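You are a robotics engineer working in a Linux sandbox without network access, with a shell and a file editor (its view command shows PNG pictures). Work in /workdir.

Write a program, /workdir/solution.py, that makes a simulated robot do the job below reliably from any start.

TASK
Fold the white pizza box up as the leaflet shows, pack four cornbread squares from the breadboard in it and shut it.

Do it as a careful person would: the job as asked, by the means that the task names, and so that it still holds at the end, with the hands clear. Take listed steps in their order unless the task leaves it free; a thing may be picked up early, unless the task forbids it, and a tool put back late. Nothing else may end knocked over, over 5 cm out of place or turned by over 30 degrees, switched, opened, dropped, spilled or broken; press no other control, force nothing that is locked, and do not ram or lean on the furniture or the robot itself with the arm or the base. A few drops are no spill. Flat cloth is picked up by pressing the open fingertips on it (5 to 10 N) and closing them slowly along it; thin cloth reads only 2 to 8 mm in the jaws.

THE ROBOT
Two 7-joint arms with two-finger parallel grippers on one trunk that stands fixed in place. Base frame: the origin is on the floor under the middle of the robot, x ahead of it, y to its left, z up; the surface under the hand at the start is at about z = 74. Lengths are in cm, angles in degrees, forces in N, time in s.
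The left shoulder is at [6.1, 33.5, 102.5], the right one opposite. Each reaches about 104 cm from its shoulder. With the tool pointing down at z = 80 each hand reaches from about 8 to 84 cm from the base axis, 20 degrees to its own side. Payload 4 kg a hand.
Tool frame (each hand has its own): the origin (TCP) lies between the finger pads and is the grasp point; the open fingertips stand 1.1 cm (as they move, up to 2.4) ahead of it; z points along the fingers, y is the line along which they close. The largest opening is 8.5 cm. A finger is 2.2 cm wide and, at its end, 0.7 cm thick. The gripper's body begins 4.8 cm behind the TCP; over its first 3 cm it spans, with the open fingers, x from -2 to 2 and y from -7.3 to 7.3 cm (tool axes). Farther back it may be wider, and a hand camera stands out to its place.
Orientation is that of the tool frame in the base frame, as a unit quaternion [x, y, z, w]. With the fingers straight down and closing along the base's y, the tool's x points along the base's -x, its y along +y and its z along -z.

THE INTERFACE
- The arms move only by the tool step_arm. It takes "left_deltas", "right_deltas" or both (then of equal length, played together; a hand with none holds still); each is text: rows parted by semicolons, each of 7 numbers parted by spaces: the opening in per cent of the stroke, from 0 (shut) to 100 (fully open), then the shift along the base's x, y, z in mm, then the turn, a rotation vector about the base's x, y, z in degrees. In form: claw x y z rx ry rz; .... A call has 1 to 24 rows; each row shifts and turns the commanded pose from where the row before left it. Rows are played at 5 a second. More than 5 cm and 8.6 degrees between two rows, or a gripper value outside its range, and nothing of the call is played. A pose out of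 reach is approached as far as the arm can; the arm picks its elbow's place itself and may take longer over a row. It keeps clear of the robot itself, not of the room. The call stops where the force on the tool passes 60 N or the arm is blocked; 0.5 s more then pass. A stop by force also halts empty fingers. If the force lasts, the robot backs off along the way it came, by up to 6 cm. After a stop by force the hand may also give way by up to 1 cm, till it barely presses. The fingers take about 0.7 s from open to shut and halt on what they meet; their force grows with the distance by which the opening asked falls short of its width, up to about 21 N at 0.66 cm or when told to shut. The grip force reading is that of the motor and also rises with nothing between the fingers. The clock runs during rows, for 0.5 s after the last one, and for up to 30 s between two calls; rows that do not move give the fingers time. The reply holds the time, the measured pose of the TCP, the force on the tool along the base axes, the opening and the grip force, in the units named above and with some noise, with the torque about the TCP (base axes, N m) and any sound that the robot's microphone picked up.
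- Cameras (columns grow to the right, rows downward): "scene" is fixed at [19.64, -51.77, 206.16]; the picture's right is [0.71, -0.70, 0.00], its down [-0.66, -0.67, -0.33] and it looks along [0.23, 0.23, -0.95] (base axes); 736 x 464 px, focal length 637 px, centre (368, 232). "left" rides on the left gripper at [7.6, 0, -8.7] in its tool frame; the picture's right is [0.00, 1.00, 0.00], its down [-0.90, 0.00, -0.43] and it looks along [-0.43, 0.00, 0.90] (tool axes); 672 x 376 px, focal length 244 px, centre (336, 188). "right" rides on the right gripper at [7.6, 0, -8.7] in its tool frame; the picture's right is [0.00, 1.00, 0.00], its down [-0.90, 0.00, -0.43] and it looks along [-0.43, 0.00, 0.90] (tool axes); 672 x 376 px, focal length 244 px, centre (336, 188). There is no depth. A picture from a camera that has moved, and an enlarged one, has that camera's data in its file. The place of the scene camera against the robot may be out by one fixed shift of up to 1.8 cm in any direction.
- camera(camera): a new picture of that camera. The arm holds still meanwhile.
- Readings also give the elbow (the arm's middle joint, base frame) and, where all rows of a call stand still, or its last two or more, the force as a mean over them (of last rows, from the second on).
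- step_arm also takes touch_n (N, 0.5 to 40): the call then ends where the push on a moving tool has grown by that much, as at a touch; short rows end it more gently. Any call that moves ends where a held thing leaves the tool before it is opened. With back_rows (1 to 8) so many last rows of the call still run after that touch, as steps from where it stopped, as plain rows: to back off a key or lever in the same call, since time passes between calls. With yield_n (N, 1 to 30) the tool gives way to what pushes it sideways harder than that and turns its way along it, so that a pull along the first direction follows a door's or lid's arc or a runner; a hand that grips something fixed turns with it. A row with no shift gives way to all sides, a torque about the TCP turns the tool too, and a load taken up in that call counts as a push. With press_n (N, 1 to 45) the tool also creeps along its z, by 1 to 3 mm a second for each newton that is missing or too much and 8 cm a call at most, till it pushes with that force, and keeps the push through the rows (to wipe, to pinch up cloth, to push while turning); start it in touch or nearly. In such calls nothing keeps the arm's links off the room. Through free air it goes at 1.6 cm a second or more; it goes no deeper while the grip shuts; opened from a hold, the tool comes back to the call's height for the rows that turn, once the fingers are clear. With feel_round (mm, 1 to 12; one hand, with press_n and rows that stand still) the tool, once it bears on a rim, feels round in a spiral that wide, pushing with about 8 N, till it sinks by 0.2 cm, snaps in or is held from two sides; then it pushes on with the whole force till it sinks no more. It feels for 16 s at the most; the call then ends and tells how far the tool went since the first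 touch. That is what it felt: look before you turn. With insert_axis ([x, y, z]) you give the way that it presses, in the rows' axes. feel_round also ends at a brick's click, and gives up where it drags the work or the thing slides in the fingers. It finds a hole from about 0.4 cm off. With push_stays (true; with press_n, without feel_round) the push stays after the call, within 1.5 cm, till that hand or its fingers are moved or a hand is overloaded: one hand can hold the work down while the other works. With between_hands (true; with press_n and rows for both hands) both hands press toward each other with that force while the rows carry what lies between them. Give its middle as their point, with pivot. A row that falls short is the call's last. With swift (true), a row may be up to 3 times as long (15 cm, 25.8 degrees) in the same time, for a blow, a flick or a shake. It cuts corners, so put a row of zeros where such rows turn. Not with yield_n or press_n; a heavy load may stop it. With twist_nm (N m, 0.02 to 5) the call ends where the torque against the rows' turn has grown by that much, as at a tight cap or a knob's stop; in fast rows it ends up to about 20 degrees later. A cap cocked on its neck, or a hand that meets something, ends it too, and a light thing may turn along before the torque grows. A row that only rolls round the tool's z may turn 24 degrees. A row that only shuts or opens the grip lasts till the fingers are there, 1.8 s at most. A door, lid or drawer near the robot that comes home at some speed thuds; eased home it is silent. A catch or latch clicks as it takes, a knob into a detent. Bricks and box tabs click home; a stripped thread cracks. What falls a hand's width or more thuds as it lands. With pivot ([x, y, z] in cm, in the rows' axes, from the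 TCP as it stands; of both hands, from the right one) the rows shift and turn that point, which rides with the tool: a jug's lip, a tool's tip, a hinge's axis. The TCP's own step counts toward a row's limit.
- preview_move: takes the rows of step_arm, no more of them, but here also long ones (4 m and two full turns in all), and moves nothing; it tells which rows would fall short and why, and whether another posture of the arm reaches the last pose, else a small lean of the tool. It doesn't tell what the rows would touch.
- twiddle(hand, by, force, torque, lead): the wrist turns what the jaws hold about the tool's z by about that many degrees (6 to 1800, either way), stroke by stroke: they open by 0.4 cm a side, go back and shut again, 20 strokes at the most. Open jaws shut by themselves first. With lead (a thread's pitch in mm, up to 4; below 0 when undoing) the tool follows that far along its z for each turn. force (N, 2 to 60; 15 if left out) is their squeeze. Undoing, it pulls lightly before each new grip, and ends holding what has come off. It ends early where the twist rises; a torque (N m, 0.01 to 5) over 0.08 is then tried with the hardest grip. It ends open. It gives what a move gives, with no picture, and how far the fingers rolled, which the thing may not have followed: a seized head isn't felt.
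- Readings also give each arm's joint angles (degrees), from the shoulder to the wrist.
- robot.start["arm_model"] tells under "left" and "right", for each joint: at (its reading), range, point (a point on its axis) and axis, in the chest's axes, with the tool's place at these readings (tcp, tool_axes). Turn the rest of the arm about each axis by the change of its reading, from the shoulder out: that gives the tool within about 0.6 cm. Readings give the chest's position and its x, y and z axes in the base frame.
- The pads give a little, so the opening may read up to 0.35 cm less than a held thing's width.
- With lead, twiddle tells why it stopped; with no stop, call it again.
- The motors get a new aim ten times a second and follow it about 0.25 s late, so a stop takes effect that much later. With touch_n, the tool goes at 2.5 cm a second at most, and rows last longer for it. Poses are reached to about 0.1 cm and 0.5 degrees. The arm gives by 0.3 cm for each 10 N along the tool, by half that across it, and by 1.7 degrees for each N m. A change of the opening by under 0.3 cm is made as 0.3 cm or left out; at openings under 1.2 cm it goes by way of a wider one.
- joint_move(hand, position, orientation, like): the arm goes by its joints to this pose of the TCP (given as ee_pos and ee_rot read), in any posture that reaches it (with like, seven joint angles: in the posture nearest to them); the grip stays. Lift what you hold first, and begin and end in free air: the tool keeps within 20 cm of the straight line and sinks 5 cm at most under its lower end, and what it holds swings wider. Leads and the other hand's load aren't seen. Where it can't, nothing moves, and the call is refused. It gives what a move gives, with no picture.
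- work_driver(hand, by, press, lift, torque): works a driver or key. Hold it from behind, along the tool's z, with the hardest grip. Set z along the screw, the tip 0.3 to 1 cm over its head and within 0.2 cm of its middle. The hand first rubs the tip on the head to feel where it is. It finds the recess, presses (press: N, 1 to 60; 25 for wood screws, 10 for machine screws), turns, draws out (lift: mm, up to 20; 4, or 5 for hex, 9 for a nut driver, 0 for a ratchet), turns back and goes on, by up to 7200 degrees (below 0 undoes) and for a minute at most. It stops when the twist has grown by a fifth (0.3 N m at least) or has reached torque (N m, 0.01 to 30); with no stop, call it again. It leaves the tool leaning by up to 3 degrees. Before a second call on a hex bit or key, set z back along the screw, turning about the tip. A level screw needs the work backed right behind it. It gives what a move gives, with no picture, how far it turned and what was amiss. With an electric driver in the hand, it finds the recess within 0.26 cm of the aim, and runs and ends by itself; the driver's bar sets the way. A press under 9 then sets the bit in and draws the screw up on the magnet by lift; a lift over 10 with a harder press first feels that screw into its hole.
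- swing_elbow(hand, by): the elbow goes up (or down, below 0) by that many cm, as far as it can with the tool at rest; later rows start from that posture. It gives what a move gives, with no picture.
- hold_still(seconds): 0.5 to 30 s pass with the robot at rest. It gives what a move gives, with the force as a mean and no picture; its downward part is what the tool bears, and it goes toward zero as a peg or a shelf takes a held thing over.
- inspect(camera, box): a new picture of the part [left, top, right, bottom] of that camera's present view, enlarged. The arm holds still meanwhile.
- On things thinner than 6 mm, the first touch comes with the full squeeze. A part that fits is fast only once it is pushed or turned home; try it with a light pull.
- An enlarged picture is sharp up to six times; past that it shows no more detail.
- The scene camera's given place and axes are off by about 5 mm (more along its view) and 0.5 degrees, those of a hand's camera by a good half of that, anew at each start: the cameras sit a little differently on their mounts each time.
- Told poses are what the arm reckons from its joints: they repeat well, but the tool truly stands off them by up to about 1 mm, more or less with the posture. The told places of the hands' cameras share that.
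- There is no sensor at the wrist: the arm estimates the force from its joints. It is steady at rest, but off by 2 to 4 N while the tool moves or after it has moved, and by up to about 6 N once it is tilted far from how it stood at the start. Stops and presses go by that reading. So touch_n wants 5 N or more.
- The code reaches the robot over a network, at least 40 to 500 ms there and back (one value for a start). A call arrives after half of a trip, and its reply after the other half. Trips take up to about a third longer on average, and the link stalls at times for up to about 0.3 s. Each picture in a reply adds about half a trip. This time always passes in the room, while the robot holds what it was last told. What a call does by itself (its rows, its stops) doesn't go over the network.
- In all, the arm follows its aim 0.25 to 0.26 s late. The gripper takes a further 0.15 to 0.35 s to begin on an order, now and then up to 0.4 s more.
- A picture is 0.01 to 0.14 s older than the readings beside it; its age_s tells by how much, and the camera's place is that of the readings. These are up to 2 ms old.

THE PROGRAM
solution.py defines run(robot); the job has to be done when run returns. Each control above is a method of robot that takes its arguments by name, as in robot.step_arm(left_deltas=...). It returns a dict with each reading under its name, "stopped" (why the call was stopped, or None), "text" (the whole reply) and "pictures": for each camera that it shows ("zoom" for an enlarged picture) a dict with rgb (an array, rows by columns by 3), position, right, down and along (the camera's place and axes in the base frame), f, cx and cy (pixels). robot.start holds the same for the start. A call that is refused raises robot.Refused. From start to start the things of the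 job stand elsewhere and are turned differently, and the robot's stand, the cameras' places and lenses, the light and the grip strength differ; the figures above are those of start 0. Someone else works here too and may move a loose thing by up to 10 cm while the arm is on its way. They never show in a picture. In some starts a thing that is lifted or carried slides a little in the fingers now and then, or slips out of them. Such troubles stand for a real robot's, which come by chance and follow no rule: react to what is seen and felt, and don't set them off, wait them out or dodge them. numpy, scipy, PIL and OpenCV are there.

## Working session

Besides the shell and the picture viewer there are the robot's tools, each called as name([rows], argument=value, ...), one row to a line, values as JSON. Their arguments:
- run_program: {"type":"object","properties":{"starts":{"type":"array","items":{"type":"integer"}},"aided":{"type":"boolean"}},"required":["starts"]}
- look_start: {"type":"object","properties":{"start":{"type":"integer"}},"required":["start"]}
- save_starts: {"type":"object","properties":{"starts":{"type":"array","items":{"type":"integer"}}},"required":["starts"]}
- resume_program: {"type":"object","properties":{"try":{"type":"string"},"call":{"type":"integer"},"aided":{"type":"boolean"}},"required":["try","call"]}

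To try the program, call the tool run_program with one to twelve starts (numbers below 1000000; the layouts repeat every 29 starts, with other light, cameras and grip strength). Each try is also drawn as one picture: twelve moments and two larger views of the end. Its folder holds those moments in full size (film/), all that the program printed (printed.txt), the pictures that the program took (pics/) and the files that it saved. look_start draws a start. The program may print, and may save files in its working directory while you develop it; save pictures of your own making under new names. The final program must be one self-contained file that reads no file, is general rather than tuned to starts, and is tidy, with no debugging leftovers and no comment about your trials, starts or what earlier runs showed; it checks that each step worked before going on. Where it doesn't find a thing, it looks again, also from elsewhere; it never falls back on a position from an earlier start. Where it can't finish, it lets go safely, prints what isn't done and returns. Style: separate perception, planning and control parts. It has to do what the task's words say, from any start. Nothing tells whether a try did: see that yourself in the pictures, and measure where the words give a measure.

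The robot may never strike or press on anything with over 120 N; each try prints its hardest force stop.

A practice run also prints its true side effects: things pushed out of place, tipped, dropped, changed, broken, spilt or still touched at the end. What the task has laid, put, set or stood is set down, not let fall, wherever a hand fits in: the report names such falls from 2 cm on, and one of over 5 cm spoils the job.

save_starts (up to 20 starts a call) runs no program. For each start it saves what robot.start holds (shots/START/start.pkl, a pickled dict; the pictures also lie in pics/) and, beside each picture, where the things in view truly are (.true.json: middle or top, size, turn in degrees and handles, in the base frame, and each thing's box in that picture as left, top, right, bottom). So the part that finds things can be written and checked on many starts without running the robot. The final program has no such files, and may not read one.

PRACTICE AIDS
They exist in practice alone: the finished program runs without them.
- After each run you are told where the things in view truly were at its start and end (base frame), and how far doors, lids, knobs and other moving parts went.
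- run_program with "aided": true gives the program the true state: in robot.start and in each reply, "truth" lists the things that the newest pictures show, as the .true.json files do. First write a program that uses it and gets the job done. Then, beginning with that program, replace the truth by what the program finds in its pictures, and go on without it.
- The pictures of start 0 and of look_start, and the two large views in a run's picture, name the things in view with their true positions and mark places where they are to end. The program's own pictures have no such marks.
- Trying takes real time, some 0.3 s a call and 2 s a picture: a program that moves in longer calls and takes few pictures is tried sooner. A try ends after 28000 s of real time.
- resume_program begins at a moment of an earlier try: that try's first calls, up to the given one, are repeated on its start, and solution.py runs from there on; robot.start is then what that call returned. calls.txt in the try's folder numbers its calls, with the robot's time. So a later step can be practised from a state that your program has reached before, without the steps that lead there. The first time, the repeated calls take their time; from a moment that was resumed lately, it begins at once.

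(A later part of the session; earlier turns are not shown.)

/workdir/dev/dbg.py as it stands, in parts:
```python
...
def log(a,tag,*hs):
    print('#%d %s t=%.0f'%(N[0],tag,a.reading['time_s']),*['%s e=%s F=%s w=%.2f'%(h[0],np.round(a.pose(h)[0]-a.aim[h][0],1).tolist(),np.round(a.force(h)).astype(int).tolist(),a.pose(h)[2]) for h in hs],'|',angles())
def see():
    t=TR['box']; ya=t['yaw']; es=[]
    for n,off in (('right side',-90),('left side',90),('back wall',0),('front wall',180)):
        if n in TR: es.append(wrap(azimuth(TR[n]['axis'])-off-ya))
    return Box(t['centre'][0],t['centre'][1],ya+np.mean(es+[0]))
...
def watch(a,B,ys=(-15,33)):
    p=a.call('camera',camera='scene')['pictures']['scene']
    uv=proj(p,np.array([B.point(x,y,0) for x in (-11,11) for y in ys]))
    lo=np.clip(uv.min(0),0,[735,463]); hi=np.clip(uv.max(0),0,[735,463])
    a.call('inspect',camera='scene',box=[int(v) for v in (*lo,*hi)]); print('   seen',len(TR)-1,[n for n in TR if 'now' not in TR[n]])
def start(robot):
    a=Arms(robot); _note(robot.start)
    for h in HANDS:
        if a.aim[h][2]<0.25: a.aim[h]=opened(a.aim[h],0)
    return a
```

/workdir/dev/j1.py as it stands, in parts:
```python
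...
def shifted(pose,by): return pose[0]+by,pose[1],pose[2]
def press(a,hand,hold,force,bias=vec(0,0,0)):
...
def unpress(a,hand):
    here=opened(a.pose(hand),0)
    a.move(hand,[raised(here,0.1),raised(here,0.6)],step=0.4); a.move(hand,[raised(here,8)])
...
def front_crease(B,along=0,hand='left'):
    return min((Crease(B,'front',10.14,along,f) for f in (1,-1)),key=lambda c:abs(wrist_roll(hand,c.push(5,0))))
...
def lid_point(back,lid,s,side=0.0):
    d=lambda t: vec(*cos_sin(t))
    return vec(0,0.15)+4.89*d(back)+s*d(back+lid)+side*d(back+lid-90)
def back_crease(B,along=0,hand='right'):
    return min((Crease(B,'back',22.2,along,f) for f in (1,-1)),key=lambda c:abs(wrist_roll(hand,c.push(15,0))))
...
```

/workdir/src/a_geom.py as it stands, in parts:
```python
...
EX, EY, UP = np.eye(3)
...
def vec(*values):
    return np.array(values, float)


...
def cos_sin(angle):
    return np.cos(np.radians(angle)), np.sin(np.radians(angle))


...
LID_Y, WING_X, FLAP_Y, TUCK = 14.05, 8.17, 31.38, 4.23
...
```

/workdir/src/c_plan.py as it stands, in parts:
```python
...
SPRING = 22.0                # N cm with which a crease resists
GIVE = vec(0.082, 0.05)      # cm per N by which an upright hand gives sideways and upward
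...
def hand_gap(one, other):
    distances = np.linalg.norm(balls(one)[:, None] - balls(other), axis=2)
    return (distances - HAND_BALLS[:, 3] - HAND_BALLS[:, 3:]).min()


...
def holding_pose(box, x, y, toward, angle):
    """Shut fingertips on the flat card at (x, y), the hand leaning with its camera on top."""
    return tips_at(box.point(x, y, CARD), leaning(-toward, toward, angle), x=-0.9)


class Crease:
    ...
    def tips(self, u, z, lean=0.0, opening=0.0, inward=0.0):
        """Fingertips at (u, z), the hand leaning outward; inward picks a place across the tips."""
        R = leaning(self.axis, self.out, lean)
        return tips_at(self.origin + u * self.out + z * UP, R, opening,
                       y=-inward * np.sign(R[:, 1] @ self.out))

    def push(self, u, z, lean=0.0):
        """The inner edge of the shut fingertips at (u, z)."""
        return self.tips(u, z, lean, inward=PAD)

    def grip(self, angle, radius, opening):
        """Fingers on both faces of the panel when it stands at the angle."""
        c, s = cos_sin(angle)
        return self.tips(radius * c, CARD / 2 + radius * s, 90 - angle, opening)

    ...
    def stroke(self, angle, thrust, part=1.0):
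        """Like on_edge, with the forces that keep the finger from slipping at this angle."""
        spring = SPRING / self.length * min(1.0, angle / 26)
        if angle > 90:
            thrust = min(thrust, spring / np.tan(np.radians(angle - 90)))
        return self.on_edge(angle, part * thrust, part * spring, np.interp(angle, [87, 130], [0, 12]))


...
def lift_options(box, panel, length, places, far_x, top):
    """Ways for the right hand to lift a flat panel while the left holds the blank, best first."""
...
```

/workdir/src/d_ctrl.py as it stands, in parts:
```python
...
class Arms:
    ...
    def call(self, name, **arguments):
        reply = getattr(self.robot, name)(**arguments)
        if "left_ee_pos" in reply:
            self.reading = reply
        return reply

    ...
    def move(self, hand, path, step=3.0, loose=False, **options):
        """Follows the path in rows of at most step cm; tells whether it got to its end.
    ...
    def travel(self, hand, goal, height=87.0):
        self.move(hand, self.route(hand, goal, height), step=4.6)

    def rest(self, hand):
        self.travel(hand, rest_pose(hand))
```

```bash
cd /workdir; cat src/d_ctrl.py dev/dbg.py
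```

```text
# ======================================================================================
# Control
# ======================================================================================
class Trouble(Exception):
    """A step did not go as it should."""


class Arms:
    """Plays paths of poses on the robot and keeps track of what it was last told."""

    def __init__(self, robot):
        self.robot, self.reading = robot, robot.start
        self.aim = {hand: self.pose(hand) for hand in HANDS}
        self.clicks = 0

    def pose(self, hand):
        return (vec(*self.reading[hand + "_ee_pos"]),
                Rotation.from_quat(self.reading[hand + "_ee_rot"]).as_matrix(),
                float(np.clip(self.reading[hand + "_grip_width"], 0, STROKE)))

    def force(self, hand):
        return vec(*self.reading[hand + "_ft_force"])

    def call(self, name, **arguments):
        reply = getattr(self.robot, name)(**arguments)
        if "left_ee_pos" in reply:
            self.reading = reply
        return reply

    @staticmethod
    def row(start, end):
        numbers = (100 * end[2] / STROKE, *(10 * (end[0] - start[0])), *rotation_vector(end[1] @ start[1].T))
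        return " ".join("%.4f" % number for number in numbers)

    def rows(self, start, path):
        return "; ".join(self.row(a, b) for a, b in zip([start] + path, path))

    def move(self, hand, path, step=3.0, loose=False, **options):
        """Follows the path in rows of at most step cm; tells whether it got to its end.

        With loose, it goes on when a panel that lay between the fingers slides out of them.
        """
        fine, last = [], self.aim[hand]
        for pose in path:
            shift, spin = pose[0] - last[0], rotation_vector(pose[1] @ last[1].T)
            count = int(np.ceil(max(np.linalg.norm(shift) / step, np.linalg.norm(spin) / 8.3, 1) - 1e-6))
            fine += [(last[0] + u * shift, Rotation.from_rotvec(np.radians(u * spin)).as_matrix() @ last[1], pose[2])
                     for u in np.linspace(0, 1, count + 1)[1:]]
            last = pose
        for first in range(0, len(fine), 24):
            part = fine[first:first + 24]
            reply = self.call("step_arm", **{hand + "_deltas": self.rows(self.aim[hand], part)}, **options)
            self.aim[hand] = part[-1]
            self.clicks += "click" in reply["text"]
            short = "out of reach" in reply["text"]
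            if reply["stopped"] or short:
                self.aim[hand] = opened(self.pose(hand), part[-1][2])
                slid = re.search(r"row (\d+).*held thing left", reply["text"])
                if loose and slid:
                    self.restore(OTHER[hand])
                    return self.move(hand, fine[min(first + int(slid[1]), len(fine) - 1):], step, loose, **options)
                if short or "touch_n" not in options:
                    raise Trouble("the %s hand was stopped (%s)" % (hand, reply["stopped"] or "out of reach"))
                return False
        return True

    def restore(self, hand):
        """A stop also drops what the other hand was pressing with; this takes it up again."""
        goal, self.aim[hand] = self.aim[hand], opened(self.pose(hand), self.aim[hand][2])
        self.move(hand, [goal], step=0.5)

    def grip(self, hand, opening):
        self.move(hand, [opened(self.aim[hand], opening)])

    def route(self, hand, goal, height=87.0):
        roll = self.reading[hand + "_joint angles"][6] * (-1 if hand == "left" else 1)
        return route(hand, self.aim[hand], roll, goal, height)

    def travel(self, hand, goal, height=87.0):
        self.move(hand, self.route(hand, goal, height), step=4.6)

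    def rest(self, hand):
        self.travel(hand, rest_pose(hand))


N=[0]; TR={}; MUTE=[]
_call=Arms.call
def _extra(r): return [l[:230] for l in r['text'].split('\n') if l.strip() and not l.startswith(('left_','right_','chest','time_s')) and 'joints allow' not in l]
def _note(r):
    TR.clear(); sq=[]
    for t in r.get('truth') or []:
        n=t['name'].replace('white pizza box','').strip() or 'box'
        if n=='cornbread square': sq.append(t)
        else: TR[n]=t
    TR['sq']=sq
def _dcall(s,name,**k):
    r=_call(s,name,**k); N[0]+=1
    if name!='preview_move': _note(r)
    if name=='step_arm':
        e=_extra(r)
        if e: print('   #%d'%N[0],*e)
        if r['stopped'] and 'held thing' not in r['stopped']: log(s,'STOP','left','right'); print(r['left_joint angles'],r['right_joint angles'],r['left_elbow'],r['right_elbow'])
    return r
Arms.call=_dcall
def angles():
    b=TR.get('box')
    return ('(%s %s %s %s t%s) '%(*b['centre'],b['yaw'],b['tilt']) if b else '')+' '.join(''.join(w[0] for w in n.split())+'=%.1f'%t['now'] for n,t in sorted(TR.items()) if 'now' in t and abs(t['now'])>0.35 and not any(k in n for k in MUTE))
def log(a,tag,*hs):
    print('#%d %s t=%.0f'%(N[0],tag,a.reading['time_s']),*['%s e=%s F=%s w=%.2f'%(h[0],np.round(a.pose(h)[0]-a.aim[h][0],1).tolist(),np.round(a.force(h)).astype(int).tolist(),a.pose(h)[2]) for h in hs],'|',angles())
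def see():
    t=TR['box']; ya=t['yaw']; es=[]
    for n,off in (('right side',-90),('left side',90),('back wall',0),('front wall',180)):
        if n in TR: es.append(wrap(azimuth(TR[n]['axis'])-off-ya))
    return Box(t['centre'][0],t['centre'][1],ya+np.mean(es+[0]))
def proj(p,X):
    d=np.asarray(X)-p['position']; z=d@p['along']
    return np.stack([p['cx']+p['f']*(d@p['right'])/z,p['cy']+p['f']*(d@p['down'])/z],-1)
def watch(a,B,ys=(-15,33)):
    p=a.call('camera',camera='scene')['pictures']['scene']
    uv=proj(p,np.array([B.point(x,y,0) for x in (-11,11) for y in ys]))
    lo=np.clip(uv.min(0),0,[735,463]); hi=np.clip(uv.max(0),0,[735,463])
    a.call('inspect',camera='scene',box=[int(v) for v in (*lo,*hi)]); print('   seen',len(TR)-1,[n for n in TR if 'now' not in TR[n]])
def start(robot):
    a=Arms(robot); _note(robot.start)
    for h in HANDS:
        if a.aim[h][2]<0.25: a.aim[h]=opened(a.aim[h],0)
    return a
```

```bash
cd /workdir; cat dev/j1.py; cat dev/e14.py dev/e13.py dev/e16.py
```

```text
VERB=[]
def tip(pose): return pose[0]+pose[1][:,2]*tip_length(pose[2])
def shifted(pose,by): return pose[0]+by,pose[1],pose[2]
def press(a,hand,hold,force,bias=vec(0,0,0)):
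    a.travel(hand,raised(hold,2.5)); a.move(hand,[raised(hold,0.5)],step=1)
    zero=a.force(hand); z=hold[1][:,2]; C=0.11*np.eye(3)-0.05*np.outer(z,z)
    aim=hold
    for part in (0.3,0.65,1,1):
        want=part*(force*UP-bias); got=a.force(hand)-zero if part>0.3 else 0
        off=aim[0]-hold[0]-C@(want-got); aim=shifted(hold,off*min(1,3.2/np.linalg.norm(off))); a.move(hand,[aim],step=0.4)
        VERB and print('   press',np.round(a.force(hand)-zero).tolist(),np.round(tip(a.pose(hand))-tip(hold),2).tolist(),np.round(aim[0]-hold[0],2).tolist())
    log(a,'held',hand)
def unpress(a,hand):
    here=opened(a.pose(hand),0)
    a.move(hand,[raised(here,0.1),raised(here,0.6)],step=0.4); a.move(hand,[raised(here,8)])
def find_edge(a,hand,c,preload):
    L=c.length
    a.travel(hand,c.push(L+1.5,2.5)); a.move(hand,[c.push(L+1.5,0.6)],step=2)
    u=L-preload; a.move(hand,[c.push(L+1.5,-0.25),c.push(u,-0.25)],step=0.25)
    for _ in range(3):
        log(a,'edge',hand); bent=(tip(a.pose(hand))-tip(a.aim[hand]))@c.out
        if bent>preload-0.15: break
        u-=preload-bent+0.1; a.move(hand,[c.push(u,-0.25)],step=0.25)
    print('   shift %.2f bent %.2f'%(u+bent-L,bent)); c.origin=c.origin+np.clip(u+bent-L,-0.8,0.8)*c.out
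    return bent/GIVE[0]
def edge_lift(a,hand,c,top,preload=1.4):
    L=c.length; P=find_edge(a,hand,c,preload)
    a.move(hand,[c.on_edge(t,P,min(4.4,t/6)) for t in np.arange(0,top+1,3)]); log(a,'lifted',hand)
    a.move(hand,[c.on_edge(top-35*u,P*(1-u),4.4*(1-u)) for u in np.linspace(0,1,8)]+[c.push(L+1,L+2)],step=1); log(a,'released')
def one_stroke(a,hand,c,top,preload=1.25,hold=6):
    P=find_edge(a,hand,c,preload); ts=np.linspace(0,top,int(top/3)+1)
    for lo,hi in ((-1,88),(88,106),(106,130),(130,200)):
        a.move(hand,[c.stroke(t,P) for t in ts if lo<t<=hi]); log(a,'stroke %d'%hi,hand)
    a.call('hold_still',seconds=hold); log(a,'held',hand); rest=0.657*(top-12.5)
    a.move(hand,[c.stroke(top+(rest+6-top)*u,P,0.6*(1-u)) for u in np.linspace(0,1,12)]); log(a,'back',hand)
    a.move(hand,[shifted(a.aim[hand],c.out*0.3+UP*0.8),shifted(a.aim[hand],c.out*0.5+UP*4)],step=1); log(a,'released')
def raise_panel(a,B,panel,L,places,far_x,top):
    o=lift_options(B,panel,L,places,far_x,top)[0]; print(o[1:3],o[5]); c,hold=o[3:5]
    a.rest('right'); press(a,'left',hold,27,8.5*c.out)
    (edge_lift if top<90 else one_stroke)(a,'right',c,top); a.rest('right'); unpress(a,'left'); a.rest('left')
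def wall_crease(hand,B,sx,along,angles):
    cs=[Crease(B,('side',sx),WALL,along,f) for f in (1,-1)]
    return min(cs,key=lambda c:max(abs(wrist_roll(hand,c.grip(t,2,0))) for t in angles))
def take_wall(a,hand,c,r=2.3):
    a.travel(hand,c.tips(1.6,7,0,6.5)); a.move(hand,[c.tips(1.6,1.5,0,6.5)],step=1.5)
    a.move(hand,[c.tips(u,1.5,0,w) for u,w in zip(np.linspace(1.6,0,9),np.linspace(6.5,0,9))]+[c.tips(0,1.5,0,0)]*2); log(a,'pinched',hand)
    a.grip(hand,1.3); a.move(hand,[c.grip(90,r,1.3)]); a.grip(hand,0); log(a,'regrip',hand)
def carry(a,hand,A,Z):
    p,R,g=a.aim[hand]; lp=A.R.T@(p-A.centre); lR=A.R.T@R
    n=int(np.ceil(max(np.linalg.norm(Z.centre-A.centre)/1.5,abs(wrap(Z.yaw-A.yaw))/4,1))); pts=[]
    for u in np.linspace(0,1,n+1)[1:]:
        K=Box(*(A.centre+(Z.centre-A.centre)*u)[:2],A.yaw+wrap(Z.yaw-A.yaw)*u); pts.append((K.point(*lp),K.R@lR,g))
    a.move(hand,pts); log(a,'carried',hand)
def overfold(a,hand,c,top,r=2.3):
    a.move(hand,[c.grip(t,r,0) for t in np.linspace(90,top,9)]); a.call('hold_still',seconds=6); log(a,'over',hand)
    a.move(hand,[c.grip(t,r,0) for t in np.linspace(top,85,9)]); a.grip(hand,2.5); a.move(hand,[c.grip(85,8,2.5)],step=1.5); log(a,'free')
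def ear_pose(B,sx,sy,angle,z,opening,flip,wall=90,r=3.6):
    R,t=B.folded({('side',sx):wall,('ear',sx,sy):angle}).frame(('ear',sx,sy))
    return tips_at(R@vec(sx*(SIDE_X+z),sy*(EAR_Y+r),CARD/2)+t,R@axes(-sx*EX,flip*EY),opening)
def fold_ear(a,hand,B,sx,sy,top=142):
    flip=min((1,-1),key=lambda f:abs(wrist_roll(hand,ear_pose(B,sx,sy,top/2,3,0,f))))
    E=lambda angle,z,w,wall=90: ear_pose(B,sx,sy,angle,z,w,flip,wall)
    a.travel(hand,E(0,7,3.5,84)); a.move(hand,[E(0,2.7,3.5,84)],step=1.5); a.grip(hand,0); log(a,'ear grip',hand)
    a.move(hand,[E(0,2.7,0)]+[E(t,2.7,0) for t in np.linspace(0,top,19)]); a.call('hold_still',seconds=6); log(a,'ear over',hand)
    a.move(hand,[E(t,2.7,0) for t in np.linspace(top,top-56,8)]); a.grip(hand,2.5); a.move(hand,[E(top-56,8,2.5)],step=1.5); log(a,'ear free')
def base_hold(B,hand):
    s=-1 if hand=='left' else 1
    return holding_pose(B,0,3*s,B.R@EY*s,35)

def front_crease(B,along=0,hand='left'):
    return min((Crease(B,'front',10.14,along,f) for f in (1,-1)),key=lambda c:abs(wrist_roll(hand,c.push(5,0))))
def front_a(a,B,top=87,hand='left'):
    c=min((Crease(B,'top',5.22,0,f) for f in (1,-1)),key=lambda c:abs(wrist_roll(hand,c.push(5,0))))
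    P=find_edge(a,hand,c,1.5); L=c.length
    pts=[c.on_edge(t,np.interp(t,[6,18,60,90],[P,21,20,20]),min(3.5,t/9)) for t in np.arange(0,top+1,3)]
    for k in range(0,len(pts),10): a.move(hand,pts[k:k+10]); log(a,'lifting %d'%(3*k+27),hand)
    a.call('hold_still',seconds=3); log(a,'held',hand)
    a.move(hand,[c.on_edge(top-35*u,18*(1-u),3.5*(1-u)) for u in np.linspace(0,1,8)]+[c.push(L+1.5,L+2)],step=1); log(a,'released')
def roll_point(wall,bend,r,side=0.15):
    d=lambda t: vec(*cos_sin(t))
    top=np.interp(bend,[60,110,143,155,165,172,180],[0,10,12,36,56,70,90])
    return vec(0,0.15)+4.92*d(wall)+0.64*d(wall+top)+r*d(wall+bend)+side*d(wall+bend-90)
def front_b(a,c,top=58,hand='left'):
    G=lambda wall,bend,r=2.2,w=0: c.tips(*roll_point(wall,bend,r,0),90-wall-bend,w)
    a.travel(hand,G(0,66,6.5,4.6)); a.move(hand,[G(0,66,2.2,4.6)],step=1.5)
    a.move(hand,[G(0,66,2.2,w) for w in np.linspace(4.2,0,7)]+[G(0,66)]*2); log(a,'pinched',hand)
    a.move(hand,[G(0,b,1.75) for b in np.linspace(66,110,8)]); a.call('hold_still',seconds=3); log(a,'bent',hand,'right')
    a.move(hand,[G(t,b) for t,b in zip(np.linspace(0,top,12),np.interp(np.linspace(0,1,12),[0,0.6,1],[110,70,62]))]); a.call('hold_still',seconds=5); log(a,'raised',hand)
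    a.move(hand,[G(t,62) for t in np.linspace(top,35,5)]); a.grip(hand,3); a.move(hand,[G(35,62,6.5,3)],step=1.5); log(a,'free')
def straddle(c,O,lean,w,squeeze=0):
    p,R,_=c.tips(*O,lean,w,inward=-w/2); return p,R,max(0,w-squeeze)
def wall_point(wall,r):
    cc,s=cos_sin(wall); return vec(r*cc+0.15*s,0.15+r*s-0.15*cc)
def front_c(a,c,hand='left'):
    a.travel(hand,straddle(c,(8,6),50,8.5),92); a.move(hand,[straddle(c,(7,2.0),50,8.5),straddle(c,(3.9,2.0),50,8.5)],step=1); log(a,'under',hand)
    a.move(hand,[straddle(c,wall_point(t,4.3),np.interp(t,[30,50,84],[50,55,70]),8.5) for t in np.linspace(30,84,10)]); log(a,'up',hand)
    O=wall_point(84,4.3)
    a.move(hand,[straddle(c,O,70,w) for w in np.linspace(8.1,4.9,9)]); log(a,'closed',hand)
    pts=[]; bends=np.arange(45,181,5)
    for bend in bends:
        wall=np.interp(bend,[45,90,130,165],[84,85,88,91])
        I=roll_point(wall,bend,np.interp(bend,[80,180],[3.8,3.3])); O=wall_point(wall,np.interp(bend,[45,90,120,145,180],[4.3,3.8,2.7,1.9,1.7]))
        d=I-O; pts.append(straddle(c,O-vec(0,np.interp(bend,[60,100,130,160],[0,0.3,0.2,0])),max(0,azimuth(vec(-d[0],d[1]))),np.linalg.norm(d),np.interp(bend,[60,100],[0,0.2])))
    for k in range(0,len(pts),4): a.move(hand,[p for p in pts[k:k+4] for _ in (0,1)],loose=True); log(a,'roll %d (%.2f)'%(bends[k+3],pts[k+3][2]),hand,'right')
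    a.move(hand,[opened(a.aim[hand],0.5)]*3,loose=True); log(a,'squeezed',hand)
def top_pose(B,x=7.0):
    R=leaning(-B.R@EY,B.R@EX,28)
    return tips_at(B.point(x,-BASE_Y+0.5,5.55),R,y=0.6*np.sign(R[2,1]*-1))
def press_top(a,B):
    unpress(a,'right'); resync(a,'right'); P=top_pose(B); print('gap',hand_gap(P,a.aim['left']),wrist_roll('right',P),reach_margin('right',[P]))
    a.travel('right',raised(P,2.5)); a.move('right',[raised(P,0.3)],step=1); log(a,'above','left','right'); n=a.clicks
    for d in np.arange(0.5,3.1,0.5):
        a.move('right',[raised(P,-d)],step=0.25,loose=True); log(a,'press %.1f'%d,'left','right')
        if a.clicks>n or a.force('right')[2]>42: break
    a.move('right',[P,raised(P,5)],step=0.7); log(a,'off','left')
    a.grip('left',3); a.move('left',[raised(a.aim['left'],7)],step=1.5,loose=True); log(a,'free')
def resync(a,hand): a.aim[hand]=opened(a.pose(hand),a.aim[hand][2])
def lid_point(back,lid,s,side=0.0):
    d=lambda t: vec(*cos_sin(t))
    return vec(0,0.15)+4.89*d(back)+s*d(back+lid)+side*d(back+lid-90)
def back_crease(B,along=0,hand='right'):
    return min((Crease(B,'back',22.2,along,f) for f in (1,-1)),key=lambda c:abs(wrist_roll(hand,c.push(15,0))))
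def raise_lid(a,B,top=88,flap=100,hand='right'):
    c=back_crease(B)
    G=lambda back,fl,r=2.2,w=0: c.tips(*(lid_point(back,0,17.33)+r*vec(*cos_sin(back+fl))),90-back-fl,w)
    a.travel(hand,G(0,flap,6.5,4)); a.move(hand,[G(0,flap,2.2,4)],step=1.5); a.move(hand,[G(0,flap,2.2,w) for w in (3,2,1,0,0)]); log(a,'flap gripped',hand)
    F=lambda t: np.interp(t,[0,45,90],[flap,60,45])
    print('gap',hand_gap(G(top,F(top)),a.aim['left']))
    for ts in np.array_split(np.linspace(0,top,24),3): a.move(hand,[G(t,F(t)) for t in ts]); log(a,'lid %d'%ts[-1],hand)
    a.call('hold_still',seconds=6); log(a,'held',hand)
    a.move(hand,[G(t,f) for t,f in zip(np.linspace(top,50,10),np.linspace(F(top),flap-15,10))]); a.grip(hand,3); log(a,'opened',hand)
    a.move(hand,[G(50,flap-15,7,3)],step=1.5,loose=True); log(a,'free')
def lid_push(c,total,s=14.5):
    back=min(total,90); lean=np.interp(total,[40,90,135],[65,30,0])
    return c.tips(*lid_point(back,total-back,s,0.15),lean,inward=PAD)
def shut_lid(a,B,hand='right'):
    c=back_crease(B); P=lid_push(c,38)
    a.travel(hand,shifted(P,-7*P[1][:,2]),100); a.move(hand,[P],step=1.5); log(a,'behind',hand)
    for lo,hi in ((38,90),(90,125),(125,140),(140,160),(160,170),(170,176),(176,181),(181,184)):
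        if lo==125: unpress(a,'left'); a.rest('left')
        a.move(hand,[lid_push(c,t) for t in np.linspace(lo,hi,int((hi-lo)/2.5)+2)[1:]]); log(a,'lid %d'%hi,hand)
    a.call('hold_still',seconds=6); log(a,'held',hand)
    a.move(hand,[lid_push(c,t) for t in (180,177,174)],step=0.5); log(a,'eased',hand)
    a.move(hand,[raised(a.aim[hand],10)],step=1); log(a,'off',hand)
def run(robot):
    a=start(robot); B=see(); edge=24
    a.rest('left'); a.rest('right'); watch(a,B)
    raise_panel(a,B,('side',1),WALL,(-3.5,0,3.5),edge+59,87); B=see()
    W=Box(48,-20,180)
    c=wall_crease('right',W,1,0,(90,145)); flip=np.sign(c.axis@np.cross(UP,c.out))
    take_wall(a,'right',Crease(B,('side',1),WALL,0,flip)); carry(a,'right',B,W); overfold(a,'right',c,145)
    B=see(); raise_panel(a,B,('side',-1),WALL,(-2,0,2),edge+59,150); B=see()
    watch(a,B); B=see()
    for h,o,sy in (('right','left',1),('left','right',-1)):
        hold=base_hold(B,o); press(a,o,hold,12)
        for sx in (1,-1): fold_ear(a,h,B,sx,sy)
        if sy>0: a.rest(h); unpress(a,o); a.rest(o); watch(a,B); B=see()
    c=front_crease(B); front_a(a,B); front_b(a,c); front_c(a,c)
def run(robot):
    a=start(robot); B=see(); MUTE.extend(['back ear','front ear','side'])
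    a.aim['right']=shifted(a.aim['right'],vec(-0.5,0.3,-1.2))
    front_c(a,front_crease(B,-4.5)); press_top(a,B)
def run(robot):
    a=start(robot); B=see(); MUTE.extend(['ear','side','front','inner','top']); edge=24
    raise_panel(a,B,('wing',-1),TUCK,(-2,0,2),edge+59,160); B=see()
    raise_panel(a,B,('wing',1),TUCK,(-2,0,2),edge+59,160); B=see()
    press(a,'left',holding_pose(B,0,2,-B.R@EY,35),20)
    raise_lid(a,B); shut_lid(a,B); a.rest('right'); watch(a,B,(-10,15))
```

```bash
cd /workdir; ls runs | tail -8; cat runs/033_start1/printed.txt | cut -c1-220; cat runs/033_start1/calls.txt | sed -n '180,290p' | cut -c1-80 | head -5; ls pics start0/pics
```

```text
026_start1
027_start1
028_start1
029_start1
030_start1
031_start1
032_start1
033_start1
(np.float64(2.6482441978658096), np.float64(5.753604788705928)) (0, 11, 0, 0, 38)
#7 held t=444 l e=[-0.2, -1.1, 2.9] F=[-11, -4, 23] w=0.00 | (47.8 -19.8 74.2 179.0 t0) lf=101.4
#10 edge t=452 r e=[1.0, 0.0, 0.5] F=[14, 0, -4] w=0.00 | (47.8 -19.8 74.2 179.0 t0) llw=3.9 lf=101.4
#11 edge t=453 r e=[1.1, 0.1, 0.5] F=[17, 0, -3] w=0.00 | (47.7 -19.8 74.2 179.0 t0) llw=4.6 lf=101.4
   shift -0.38 bent 1.19
#13 stroke 88 t=461 r e=[0.0, -0.0, 0.1] F=[0, 1, -2] w=0.00 | (47.7 -19.8 74.2 179.0 t0) llw=34.3 lf=101.4
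#14 stroke 106 t=462 r e=[0.0, -0.1, 0.1] F=[0, 1, -3] w=0.00 | (47.7 -19.8 74.2 179.0 t0) llw=34.3 lf=101.4
#15 stroke 130 t=465 r e=[0.0, -0.0, 0.1] F=[0, 1, -2] w=0.00 | (47.7 -19.8 74.2 179.0 t0) llw=34.3 lf=101.4
#16 stroke 200 t=467 r e=[-0.0, -0.1, 0.1] F=[0, 1, -5] w=0.00 | (47.7 -19.8 74.2 179.0 t0) llw=34.3 lf=101.4
#17 held t=474 r e=[-0.1, -0.0, 0.1] F=[0, 2, -5] w=0.00 | (47.7 -19.8 74.2 179.0 t0) llw=34.3 lf=101.4
#18 back t=477 r e=[-0.0, -0.1, 0.1] F=[0, 2, -3] w=0.00 | (47.7 -19.8 74.2 179.0 t0) llw=34.3 lf=101.4
#19 released t=478 | (47.7 -19.8 74.2 179.0 t0) llw=34.3 lf=101.4
(np.float64(3.2704301225915144), np.float64(2.926390362449933)) (-2, 11, -3, -30, 38)
#30 held t=502 l e=[1.3, -0.5, 2.8] F=[4, -2, 24] w=0.00 | (47.7 -19.8 74.2 179.0 t0) llw=34.3 lf=101.4
#33 edge t=510 r e=[-0.9, 0.0, 0.2] F=[-14, 0, 5] w=0.00 | (47.7 -19.8 74.2 179.0 t0) llw=34.3 lf=101.4
#34 edge t=511 r e=[-1.2, 0.0, 0.2] F=[-19, -1, 7] w=0.00 | (47.7 -19.8 74.2 179.0 t0) llw=34.3 lf=101.4
   shift -0.39 bent 1.26
#36 stroke 88 t=518 r e=[-0.3, 0.1, 0.1] F=[-4, 1, 0] w=0.00 | (47.9 -19.8 74.2 180.0 t0) llw=34.3 lf=101.4 rlw=91.7
#37 stroke 106 t=520 r e=[-0.2, 0.1, 0.2] F=[-5, 0, -1] w=0.00 | (47.9 -19.8 74.2 180.0 t0) llw=34.3 lf=101.4 rlw=106.5
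#38 stroke 130 t=522 r e=[-0.2, 0.1, 0.2] F=[-5, 3, -2] w=0.00 | (47.9 -19.8 74.2 180.0 t0) llw=34.3 lf=101.4 rlw=129.2
#39 stroke 200 t=525 r e=[-0.1, 0.1, 0.2] F=[-3, 0, -1] w=0.00 | (47.9 -19.8 74.2 180.0 t0) llw=34.3 lf=101.4 rlw=160.5
#40 held t=532 r e=[-0.0, 0.0, 0.2] F=[-2, 1, -1] w=0.00 | (47.9 -19.8 74.2 180.0 t0) llw=34.3 lf=101.4 rlw=160.7
#41 back t=534 r e=[-0.0, -0.0, 0.2] F=[2, 2, -2] w=0.00 | (47.9 -19.8 74.2 180.0 t0) llw=34.3 lf=101.4 rlw=94.9
#42 released t=536 | (47.9 -19.8 74.2 180.0 t0) llw=34.3 lf=101.4 rlw=94.8
#52 held t=557 l e=[0.4, -0.5, 1.6] F=[-2, -2, 21] w=0.00 | (47.9 -19.8 74.1 180.0 t0) llw=34.3 rlw=94.8
#55 flap gripped t=563 r e=[0.0, 0.1, 0.2] F=[1, 3, -3] w=0.28 | (47.9 -19.8 74.1 180.0 t0) lf=99.5 rlw=94.8
gap 5.315748868871251
#56 lid 26 t=565 r e=[-0.0, 0.1, 0.1] F=[0, 4, -6] w=0.28 | (47.9 -19.8 74.1 180.0 t0) bw=18.9 l=10.1 lf=73.4 rlw=94.8
#57 lid 57 t=567 r e=[-0.1, 0.1, 0.1] F=[1, 3, -7] w=0.28 | (47.9 -19.8 74.1 180.0 t0) bw=50.9 l=8.4 lf=53.1 rlw=94.8
#58 lid 88 t=569 r e=[-0.0, -0.0, 0.1] F=[3, 0, -8] w=0.28 | (47.9 -19.8 74.1 180.0 t0) bw=82.6 l=6.5 lf=43.8 rlw=94.8
#59 held t=576 r e=[-0.0, -0.0, 0.1] F=[3, 0, -7] w=0.28 | (47.9 -19.8 74.1 180.0 t0) bw=82.7 l=6.3 lf=44.2 rlw=94.8
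#61 opened t=580 r e=[-0.0, 0.0, 0.1] F=[-1, 2, -4] w=3.00 | (47.9 -19.8 74.1 180.0 t0) bw=33.0 l=-0.7 lf=83.9 rlw=94.8
#62 free t=581 | (47.9 -19.8 74.1 180.0 t0) bw=33.0 l=-0.7 lf=83.9 rlw=94.8
#64 behind t=587 r e=[-0.0, 0.0, 0.2] F=[-3, -1, -2] w=0.00 | (47.9 -19.7 74.1 180.0 t0) bw=25.5 l=-1.6 lf=132.3 rlw=94.8
#65 lid 90 t=592 r e=[0.0, 0.0, 0.2] F=[0, 0, -3] w=0.00 | (47.9 -19.7 74.1 180.0 t0) bw=24.9 llw=34.3 l=-2.1 rlw=94.8
#66 lid 125 t=596 r e=[0.0, 0.1, 0.2] F=[1, 1, -2] w=0.00 | (47.9 -19.7 74.1 180.0 t0) bw=24.9 llw=34.3 l=-2.1 rlw=94.8
   #68 stops so far: 1 stopped in row 3 (left hand): the arm was blocked (hand on the other arm); the commanded pose is now the measured one
#68 STOP t=599 l e=[-1.4, 1.0, 1.0] F=[0, -2, -4] w=0.00 r e=[-0.1, 0.4, 1.4] F=[0, 3, -1] w=0.00 | (48.0 -19.7 74.1 180.0 t0) bw=25.0 llw=34.3 l=-2.1 rlw=94.8
[21.6, 60.7, -34.8, 80.1, 0.8, 27.4, 51.7] [10.7, 22.0, 0.0, 98.6, -7.9, 58.9, -6.6] [40.18, 20.21, 123.4] [21.59, -30.6, 141.51]
Traceback (most recent call last):
  File "solution.py", line 570, in run
    raise_lid(a,B); shut_lid(a,B); a.rest('right'); watch(a,B,(-10,15))
                    ~~~~~~~~^^^^^
  File "solution.py", line 560, in shut_lid
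    if lo==125: unpress(a,'left'); a.rest('left')
                ~~~~~~~^^^^^^^^^^
  File "solution.py", line 435, in unpress
    a.move(hand,[raised(here,0.1),raised(here,0.6)],step=0.4); a.move(hand,[raised(here,8)])
                                                               ~~~~~~^^^^^^^^^^^^^^^^^^^^^^^
  File "solution.py", line 356, in move
    raise Trouble("the %s hand was stopped (%s)" % (hand, reply["stopped"] or "out of reach"))
<run_path>.Trouble: the left hand was stopped (stopped in row 3 (left hand): the arm was blocked (hand on the other arm); the commanded pose is now the measured one)
180 415.4 s hold_still
181 418.5 s step_arm
182 420.8 s step_arm
183 422.6 s step_arm
184 425.6 s step_arm
pics:

start0/pics:
000_left.json
000_left.png
000_right.json
000_right.png
000_scene.json
000_scene.png
```

View /workdir/start0/pics/000_scene.png

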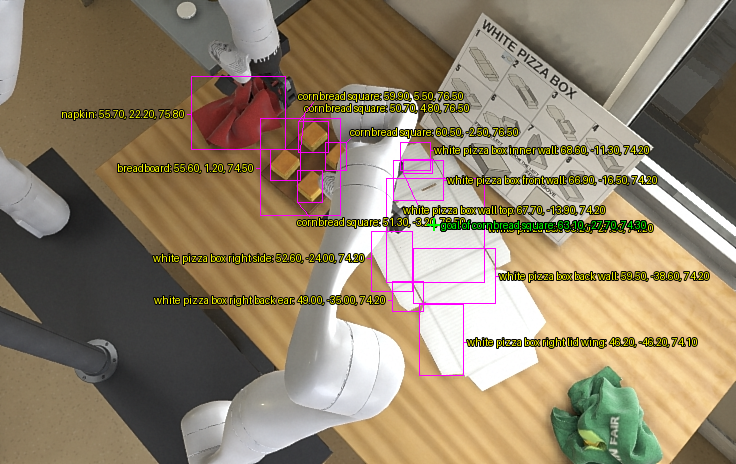

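```bash
cd /workdir; ls -la work | head -60; ls runs/033_start1 runs/033_start1/film runs/033_start1/pics; cat shots/1/pics/000_scene.true.json | head -c 3500
```

```text
total 16340
drwxr-xr-x  2 agent agent    4096 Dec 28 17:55 .
drwxr-xr-x 11 agent agent    4096 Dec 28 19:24 ..
-rw-r--r--  1 agent agent 1614776 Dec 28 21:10 a.png
-rw-r--r--  1 agent agent  815271 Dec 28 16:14 b.png
-rw-r--r--  1 agent agent 5745028 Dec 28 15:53 scenes0.png
-rw-r--r--  1 agent agent 6128876 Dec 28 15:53 scenes1.png
-rw-r--r--  1 agent agent 2405173 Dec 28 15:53 scenes2.png
runs/033_start1:
calls.txt
film
film.png
printed.txt
solution.py

runs/033_start1/film:
00_427s.png
01_452s.png
02_452s.png
03_477s.png
04_502s.png
05_502s.png
06_532s.png
07_532s.png
08_560s.png
09_592s.png
10_592s.png
11_599s.png
{"time_s": 0.0, "things": [{"name": "white pizza box", "centre": [60.8, -18.3, 74.1], "size": [17.3, 18.3, 0.3], "yaw": 166.0, "tilt": 0, "foot_top_z": [74.0, 74.3], "box": [327, 226, 414, 288]}, {"name": "cornbread square", "centre": [68.2, 7.6, 76.5], "size": [4.6, 5.2, 3.0], "yaw": 90.0, "tilt": 0, "foot_top_z": [75.0, 78.0], "box": [357, 165, 380, 185]}, {"name": "white pizza box inside", "top": [60.7, -18.4, 74.3], "size": [14.6, 14.6], "yaw": 166.0}, {"name": "cornbread square", "centre": [59.3, 15.9, 76.5], "size": [4.6, 5.2, 3.0], "yaw": 91.0, "tilt": 0, "foot_top_z": [75.0, 78.0], "box": [319, 153, 339, 173]}, {"name": "cornbread square", "centre": [59.0, 7.9, 76.5], "size": [4.6, 5.2, 3.0], "yaw": 87.0, "tilt": 0, "foot_top_z": [75.0, 78.0], "box": [322, 170, 345, 190]}, {"name": "cornbread square", "centre": [68.5, 15.6, 76.5], "size": [4.6, 5.2, 3.0], "yaw": 85.0, "tilt": 0, "foot_top_z": [75.0, 78.0], "box": [351, 149, 372, 168]}, {"name": "white pizza box right side", "centre":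 [50.0, -15.6, 74.1], "moves": "turns", "axis": [0.24, 0.97, 0.0], "pivot": [52.4, -16.2, 74.1], "now": 0.0, "shut_open": [90.0, 0.0], "box": [303, 229, 330, 288]}, {"name": "white pizza box right back ear", "centre": [47.2, -26.8, 74.1], "handles": [[47.1, -28.9, 74.1]], "moves": "turns", "axis": [-0.97, 0.24, 0.0], "pivot": [47.8, -24.1, 74.1], "now": 0.0, "shut_open": [90.0, 0.0], "box": [303, 287, 326, 311]}, {"name": "white pizza box back wall", "centre": [57.9, -29.5, 74.1], "moves": "turns", "axis": [-0.97, 0.24, 0.0], "pivot": [58.5, -27.2, 74.1], "now": -0.0, "shut_open": [90.0, 0.0], "box": [327, 286, 416, 309]}, {"name": "white pizza box right front ear", "centre": [52.9, -4.2, 74.1], "handles": [[53.8, -2.1, 74.1]], "moves": "turns", "axis": [0.97, -0.24, 0.0], "pivot": [52.1, -7.0, 74.1], "now": -0.0, "shut_open": [90.0, 0.0], "box": [309, 212, 329, 229]}, {"name": "white pizza box front wall", "centre": [63.6, -7.0, 74.1], "moves": "turns", "axis": [0.97, -0.24, 0.0], "pivot": [63.0, -9.4, 74.1], "now": -0.0, "shut_open": [90.0, 0.0], "box": [329, 213, 405, 228]}, {"name": "white pizza box right lid wing", "centre": [45.3, -38.2, 74.1], "handles": [[43.7, -38.9, 74.1]], "moves": "turns", "axis": [0.24, 0.97, 0.0], "pivot": [47.3, -38.3, 74.1], "now": 0.0, "shut_open": [90.0, 0.0], "box": [302, 310, 329, 388]}, {"name": "napkin", "centre": [60.7, 32.2, 75.8], "corners": [[48.8, 28.3, 75.5], [70.3, 28.4, 74.1], [69.5, 37.9, 74.8], [49.6, 41.0, 74.1]], "top_z": 80.1, "own_corners": [[64.8, 34.4, 74.1], [70.3, 28.4, 74.1], [62.2, 23.3, 74.1], [49.6, 41.0, 74.1]], "lies_open": 0.29, "box": [275, 117, 355, 156]}, {"name": "white pizza box wall top", "centre": [64.3, -4.3, 74.1], "moves": "turns", "axis": [0.97, -0.24, 0.0], "pivot": [64.2, -4.6, 74.1], "now": -0.0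, "shut_open": [90.0, 0.0], "box": [331, 211, 401, 214]}, {"name": "white pizza box left side", "centre": [71.5, -21.0, 74.1], "moves": "turns", "axis": [-0.24, -0.97, 0.0], "pivot": [69.2, -20.4, 74.1], "now": 0.0, "shut_open": [90.0, 0.0], "box": [405, 227, 437, 286]}, {"name": "white pizza box lid", "centre": [55.2, -40.3, 74.1], "moves": "turns", "axis": [-0.97, 0.24, 0.0], "pivot": [57.3, -31.9, 74.1], "now": 0.0, "shut_open": [90.0, 0.0], "box": [325, 306, 426, 392]}]}ls: cannot access 'runs/033_start1/pics': No such file or directory
```

```bash
cd /workdir; for d in runs/0*; do ls $d/pics 2>/dev/null | grep -c png | tr '\n' ' '; done; echo; ls runs/001*/pics runs/002*/pics
```

```text
0 0 0 8 5 15 12 12 1 1 2 4 6 4 6 9 5 5 0 2 0 0 0 0 9 4 0 0 2 0 0 ls: cannot access 'runs/001*/pics': No such file or directory
ls: cannot access 'runs/002*/pics': No such file or directory
```

```bash
cd /workdir; ls runs; ls runs/004*/pics runs/005*/pics runs/006*/pics
```

```text
003_start6
004_start3
005_start3
006_start3
007_start3
008_start3
009_start3
010_start3
011_start3
012_start3
013_start3
014_start1
015_start1
016_start1
017_start1
018_start1
019_start1
020_start1
021_start1
022_start1
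023_start1
024_start1
025_start1
026_start1
027_start1
028_start1
029_start1
030_start1
031_start1
032_start1
033_start1
runs/006_start3/pics:
000_left.json
000_left.png
000_right.json
000_right.png
000_scene.json
000_scene.png
024_right.json
024_right.png
026_right.json
026_right.png
028_right.json
028_right.png
031_right.json
031_right.png
033_right.json
033_right.pngls: cannot access 'runs/004*/pics': No such file or directory
ls: cannot access 'runs/005*/pics': No such file or directory
```

```bash
cd /workdir; ls runs/003*/ runs/003*/pics runs/004*/ runs/004*/pics 2>&1 | head -40; find . -name "*zoom*.png" | head
```

```text
ls: cannot access 'runs/003*/pics': No such file or directory
ls: cannot access 'runs/004*/pics': No such file or directory
runs/003_start6/:
calls.txt
film.png
printed.txt
solution.py

runs/004_start3/:
calls.txt
film.png
printed.txt
solution.py
./runs/028_start1/pics/183_zoom.png
./runs/028_start1/pics/185_zoom.png
./runs/019_start1/pics/008_zoom.png
./runs/031_start1/pics/203_zoom.png
./runs/022_start1/pics/051_zoom.png
./runs/020_start1/pics/008_zoom.png
./runs/017_start1/pics/004_zoom.png
./runs/017_start1/pics/005_zoom.png
./runs/018_start1/pics/008_zoom.png
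./runs/018_start1/pics/102_zoom.png
```

View /workdir/runs/033_start1/film.png

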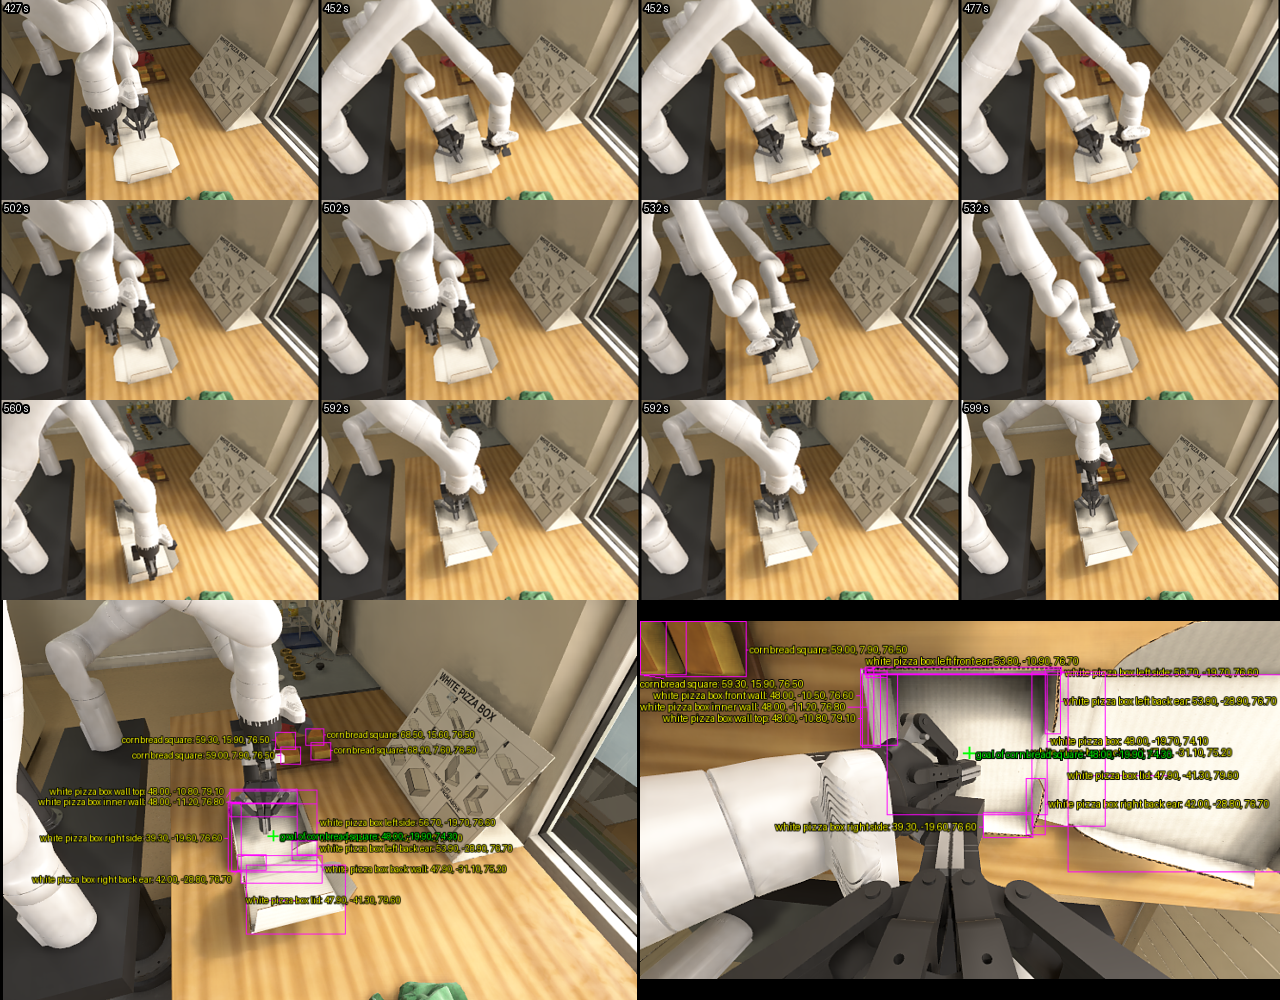

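```bash
cd /workdir; sed -n '226,252p' runs/033_start1/calls.txt | tr '\n' ';'
cat > dev/e18.py <<'E'
def push_over(a,hand,c,rest,top,hold=6):
    L=c.length; cc,s=cos_sin(rest)
    a.travel(hand,c.push(L+1.5,3)); a.move(hand,[c.push(L+1.5,0.4)],step=2)
    pts=[c.push(L*cc+0.2,0.4)]
    for t in np.linspace(rest,top,int((top-rest)/4)+1):
        cc,s=cos_sin(t); r=L-0.55
        f=SPRING/L*min(1,(t-rest)/20)*vec(s,-cc)
        if t<85: p=vec(L*cc+0.15*s,max(0.4,np.interp(t,[40,85],[0.4,r])))
        else: p=vec(r*cc+0.15*s,0.15+r*s-0.15*cc)
        pts.append(c.push(*(p-GIVE*f),np.interp(t,[87,130],[0,12])))
    for k in range(0,len(pts),8): a.move(hand,pts[k:k+8],step=1); log(a,'over',hand)
    a.call('hold_still',seconds=hold); log(a,'held',hand); rest=0.657*(top-12.5)
    a.move(hand,[c.stroke(top+(rest+6-top)*u,5,0.6*(1-u)) for u in np.linspace(0,1,12)]); log(a,'back',hand)
    a.move(hand,[shifted(a.aim[hand],c.out*0.3+UP*0.8),shifted(a.aim[hand],c.out*0.5+UP*4)],step=1); log(a,'released')
def hold_front(a,B,along=0,lean=12):
    c=front_crease(B,along); G=lambda z,w: c.tips(-0.3,z,0,w)
    a.travel('left',G(8,3.5)); a.move('left',[G(2.8,3.5)],step=1.5); a.grip('left',0.3); log(a,'front held','left')
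def raise_lid2(a,B,top=62,flap=100,hand='right'):
    c=back_crease(B)
    G=lambda back,fl,r=2.2,w=0: c.tips(*(lid_point(back,0,17.33)+r*vec(*cos_sin(back+fl))),90-back-fl,w)
    a.travel(hand,G(0,flap,6.5,4)); a.move(hand,[G(0,flap,2.2,4)],step=1.5); a.move(hand,[G(0,flap,2.2,w) for w in (3,2,1,0,0)]); log(a,'flap gripped',hand)
    F=lambda t: np.interp(t,[0,20],[flap,flap-10])
    print('gap',hand_gap(G(top,F(top)),a.aim['left']))
    for ts in np.array_split(np.linspace(0,top,18),2): a.move(hand,[G(t,F(t)) for t in ts]); log(a,'lid %d'%ts[-1],hand)
    a.call('hold_still',seconds=5); log(a,'held',hand)
    a.move(hand,[G(t,f) for t,f in zip(np.linspace(top,24,10),np.linspace(F(top),flap,10))]); a.grip(hand,3); log(a,'opened',hand)
    a.move(hand,[G(24,flap,7,3)],step=1.5,loose=True); log(a,'free')
def run(robot):
    a=start(robot); B=see(); MUTE.extend(['ear','side','front','inner','top']); edge=24
    o=lift_options(B,('wing',-1),TUCK,(-2,0,2),edge+59,160)[0]; c,hold=o[3:5]
    press(a,'left',hold,20,4*c.out); push_over(a,'right',c,34,162); a.rest('right'); unpress(a,'left'); a.rest('left')
    watch(a,B); B=see()
    press(a,'left',holding_pose(B,0,-2,-B.R@EY,30),20)
    raise_lid2(a,B); a.rest('right'); unpress(a,'left'); a.rest('left'); watch(a,B,(-10,30)); log(a,'end')
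E
./mk src/a_geom.py src/c_plan.py src/d_ctrl.py dev/dbg.py dev/j1.py dev/e18.py
```

```text
226 531.5 s hold_still;227 534.5 s step_arm;228 536.2 s step_arm;229 539.6 s step_arm;230 542.4 s step_arm;231 543.6 s step_arm;232 548.0 s step_arm;233 552.4 s step_arm;234 553.4 s step_arm;235 554.6 s step_arm;236 555.5 s step_arm;237 556.5 s step_arm;238 557.3 s step_arm;239 559.2 s step_arm;240 560.4 s step_arm;241 562.6 s step_arm;242 564.8 s step_arm;243 567.0 s step_arm;244 569.2 s step_arm;245 575.8 s hold_still;246 578.4 s step_arm;247 579.8 s step_arm;248 581.3 s step_arm;249 585.5 s step_arm;250 587.1 s step_arm;251 591.9 s step_arm;252 595.5 s step_arm;
```

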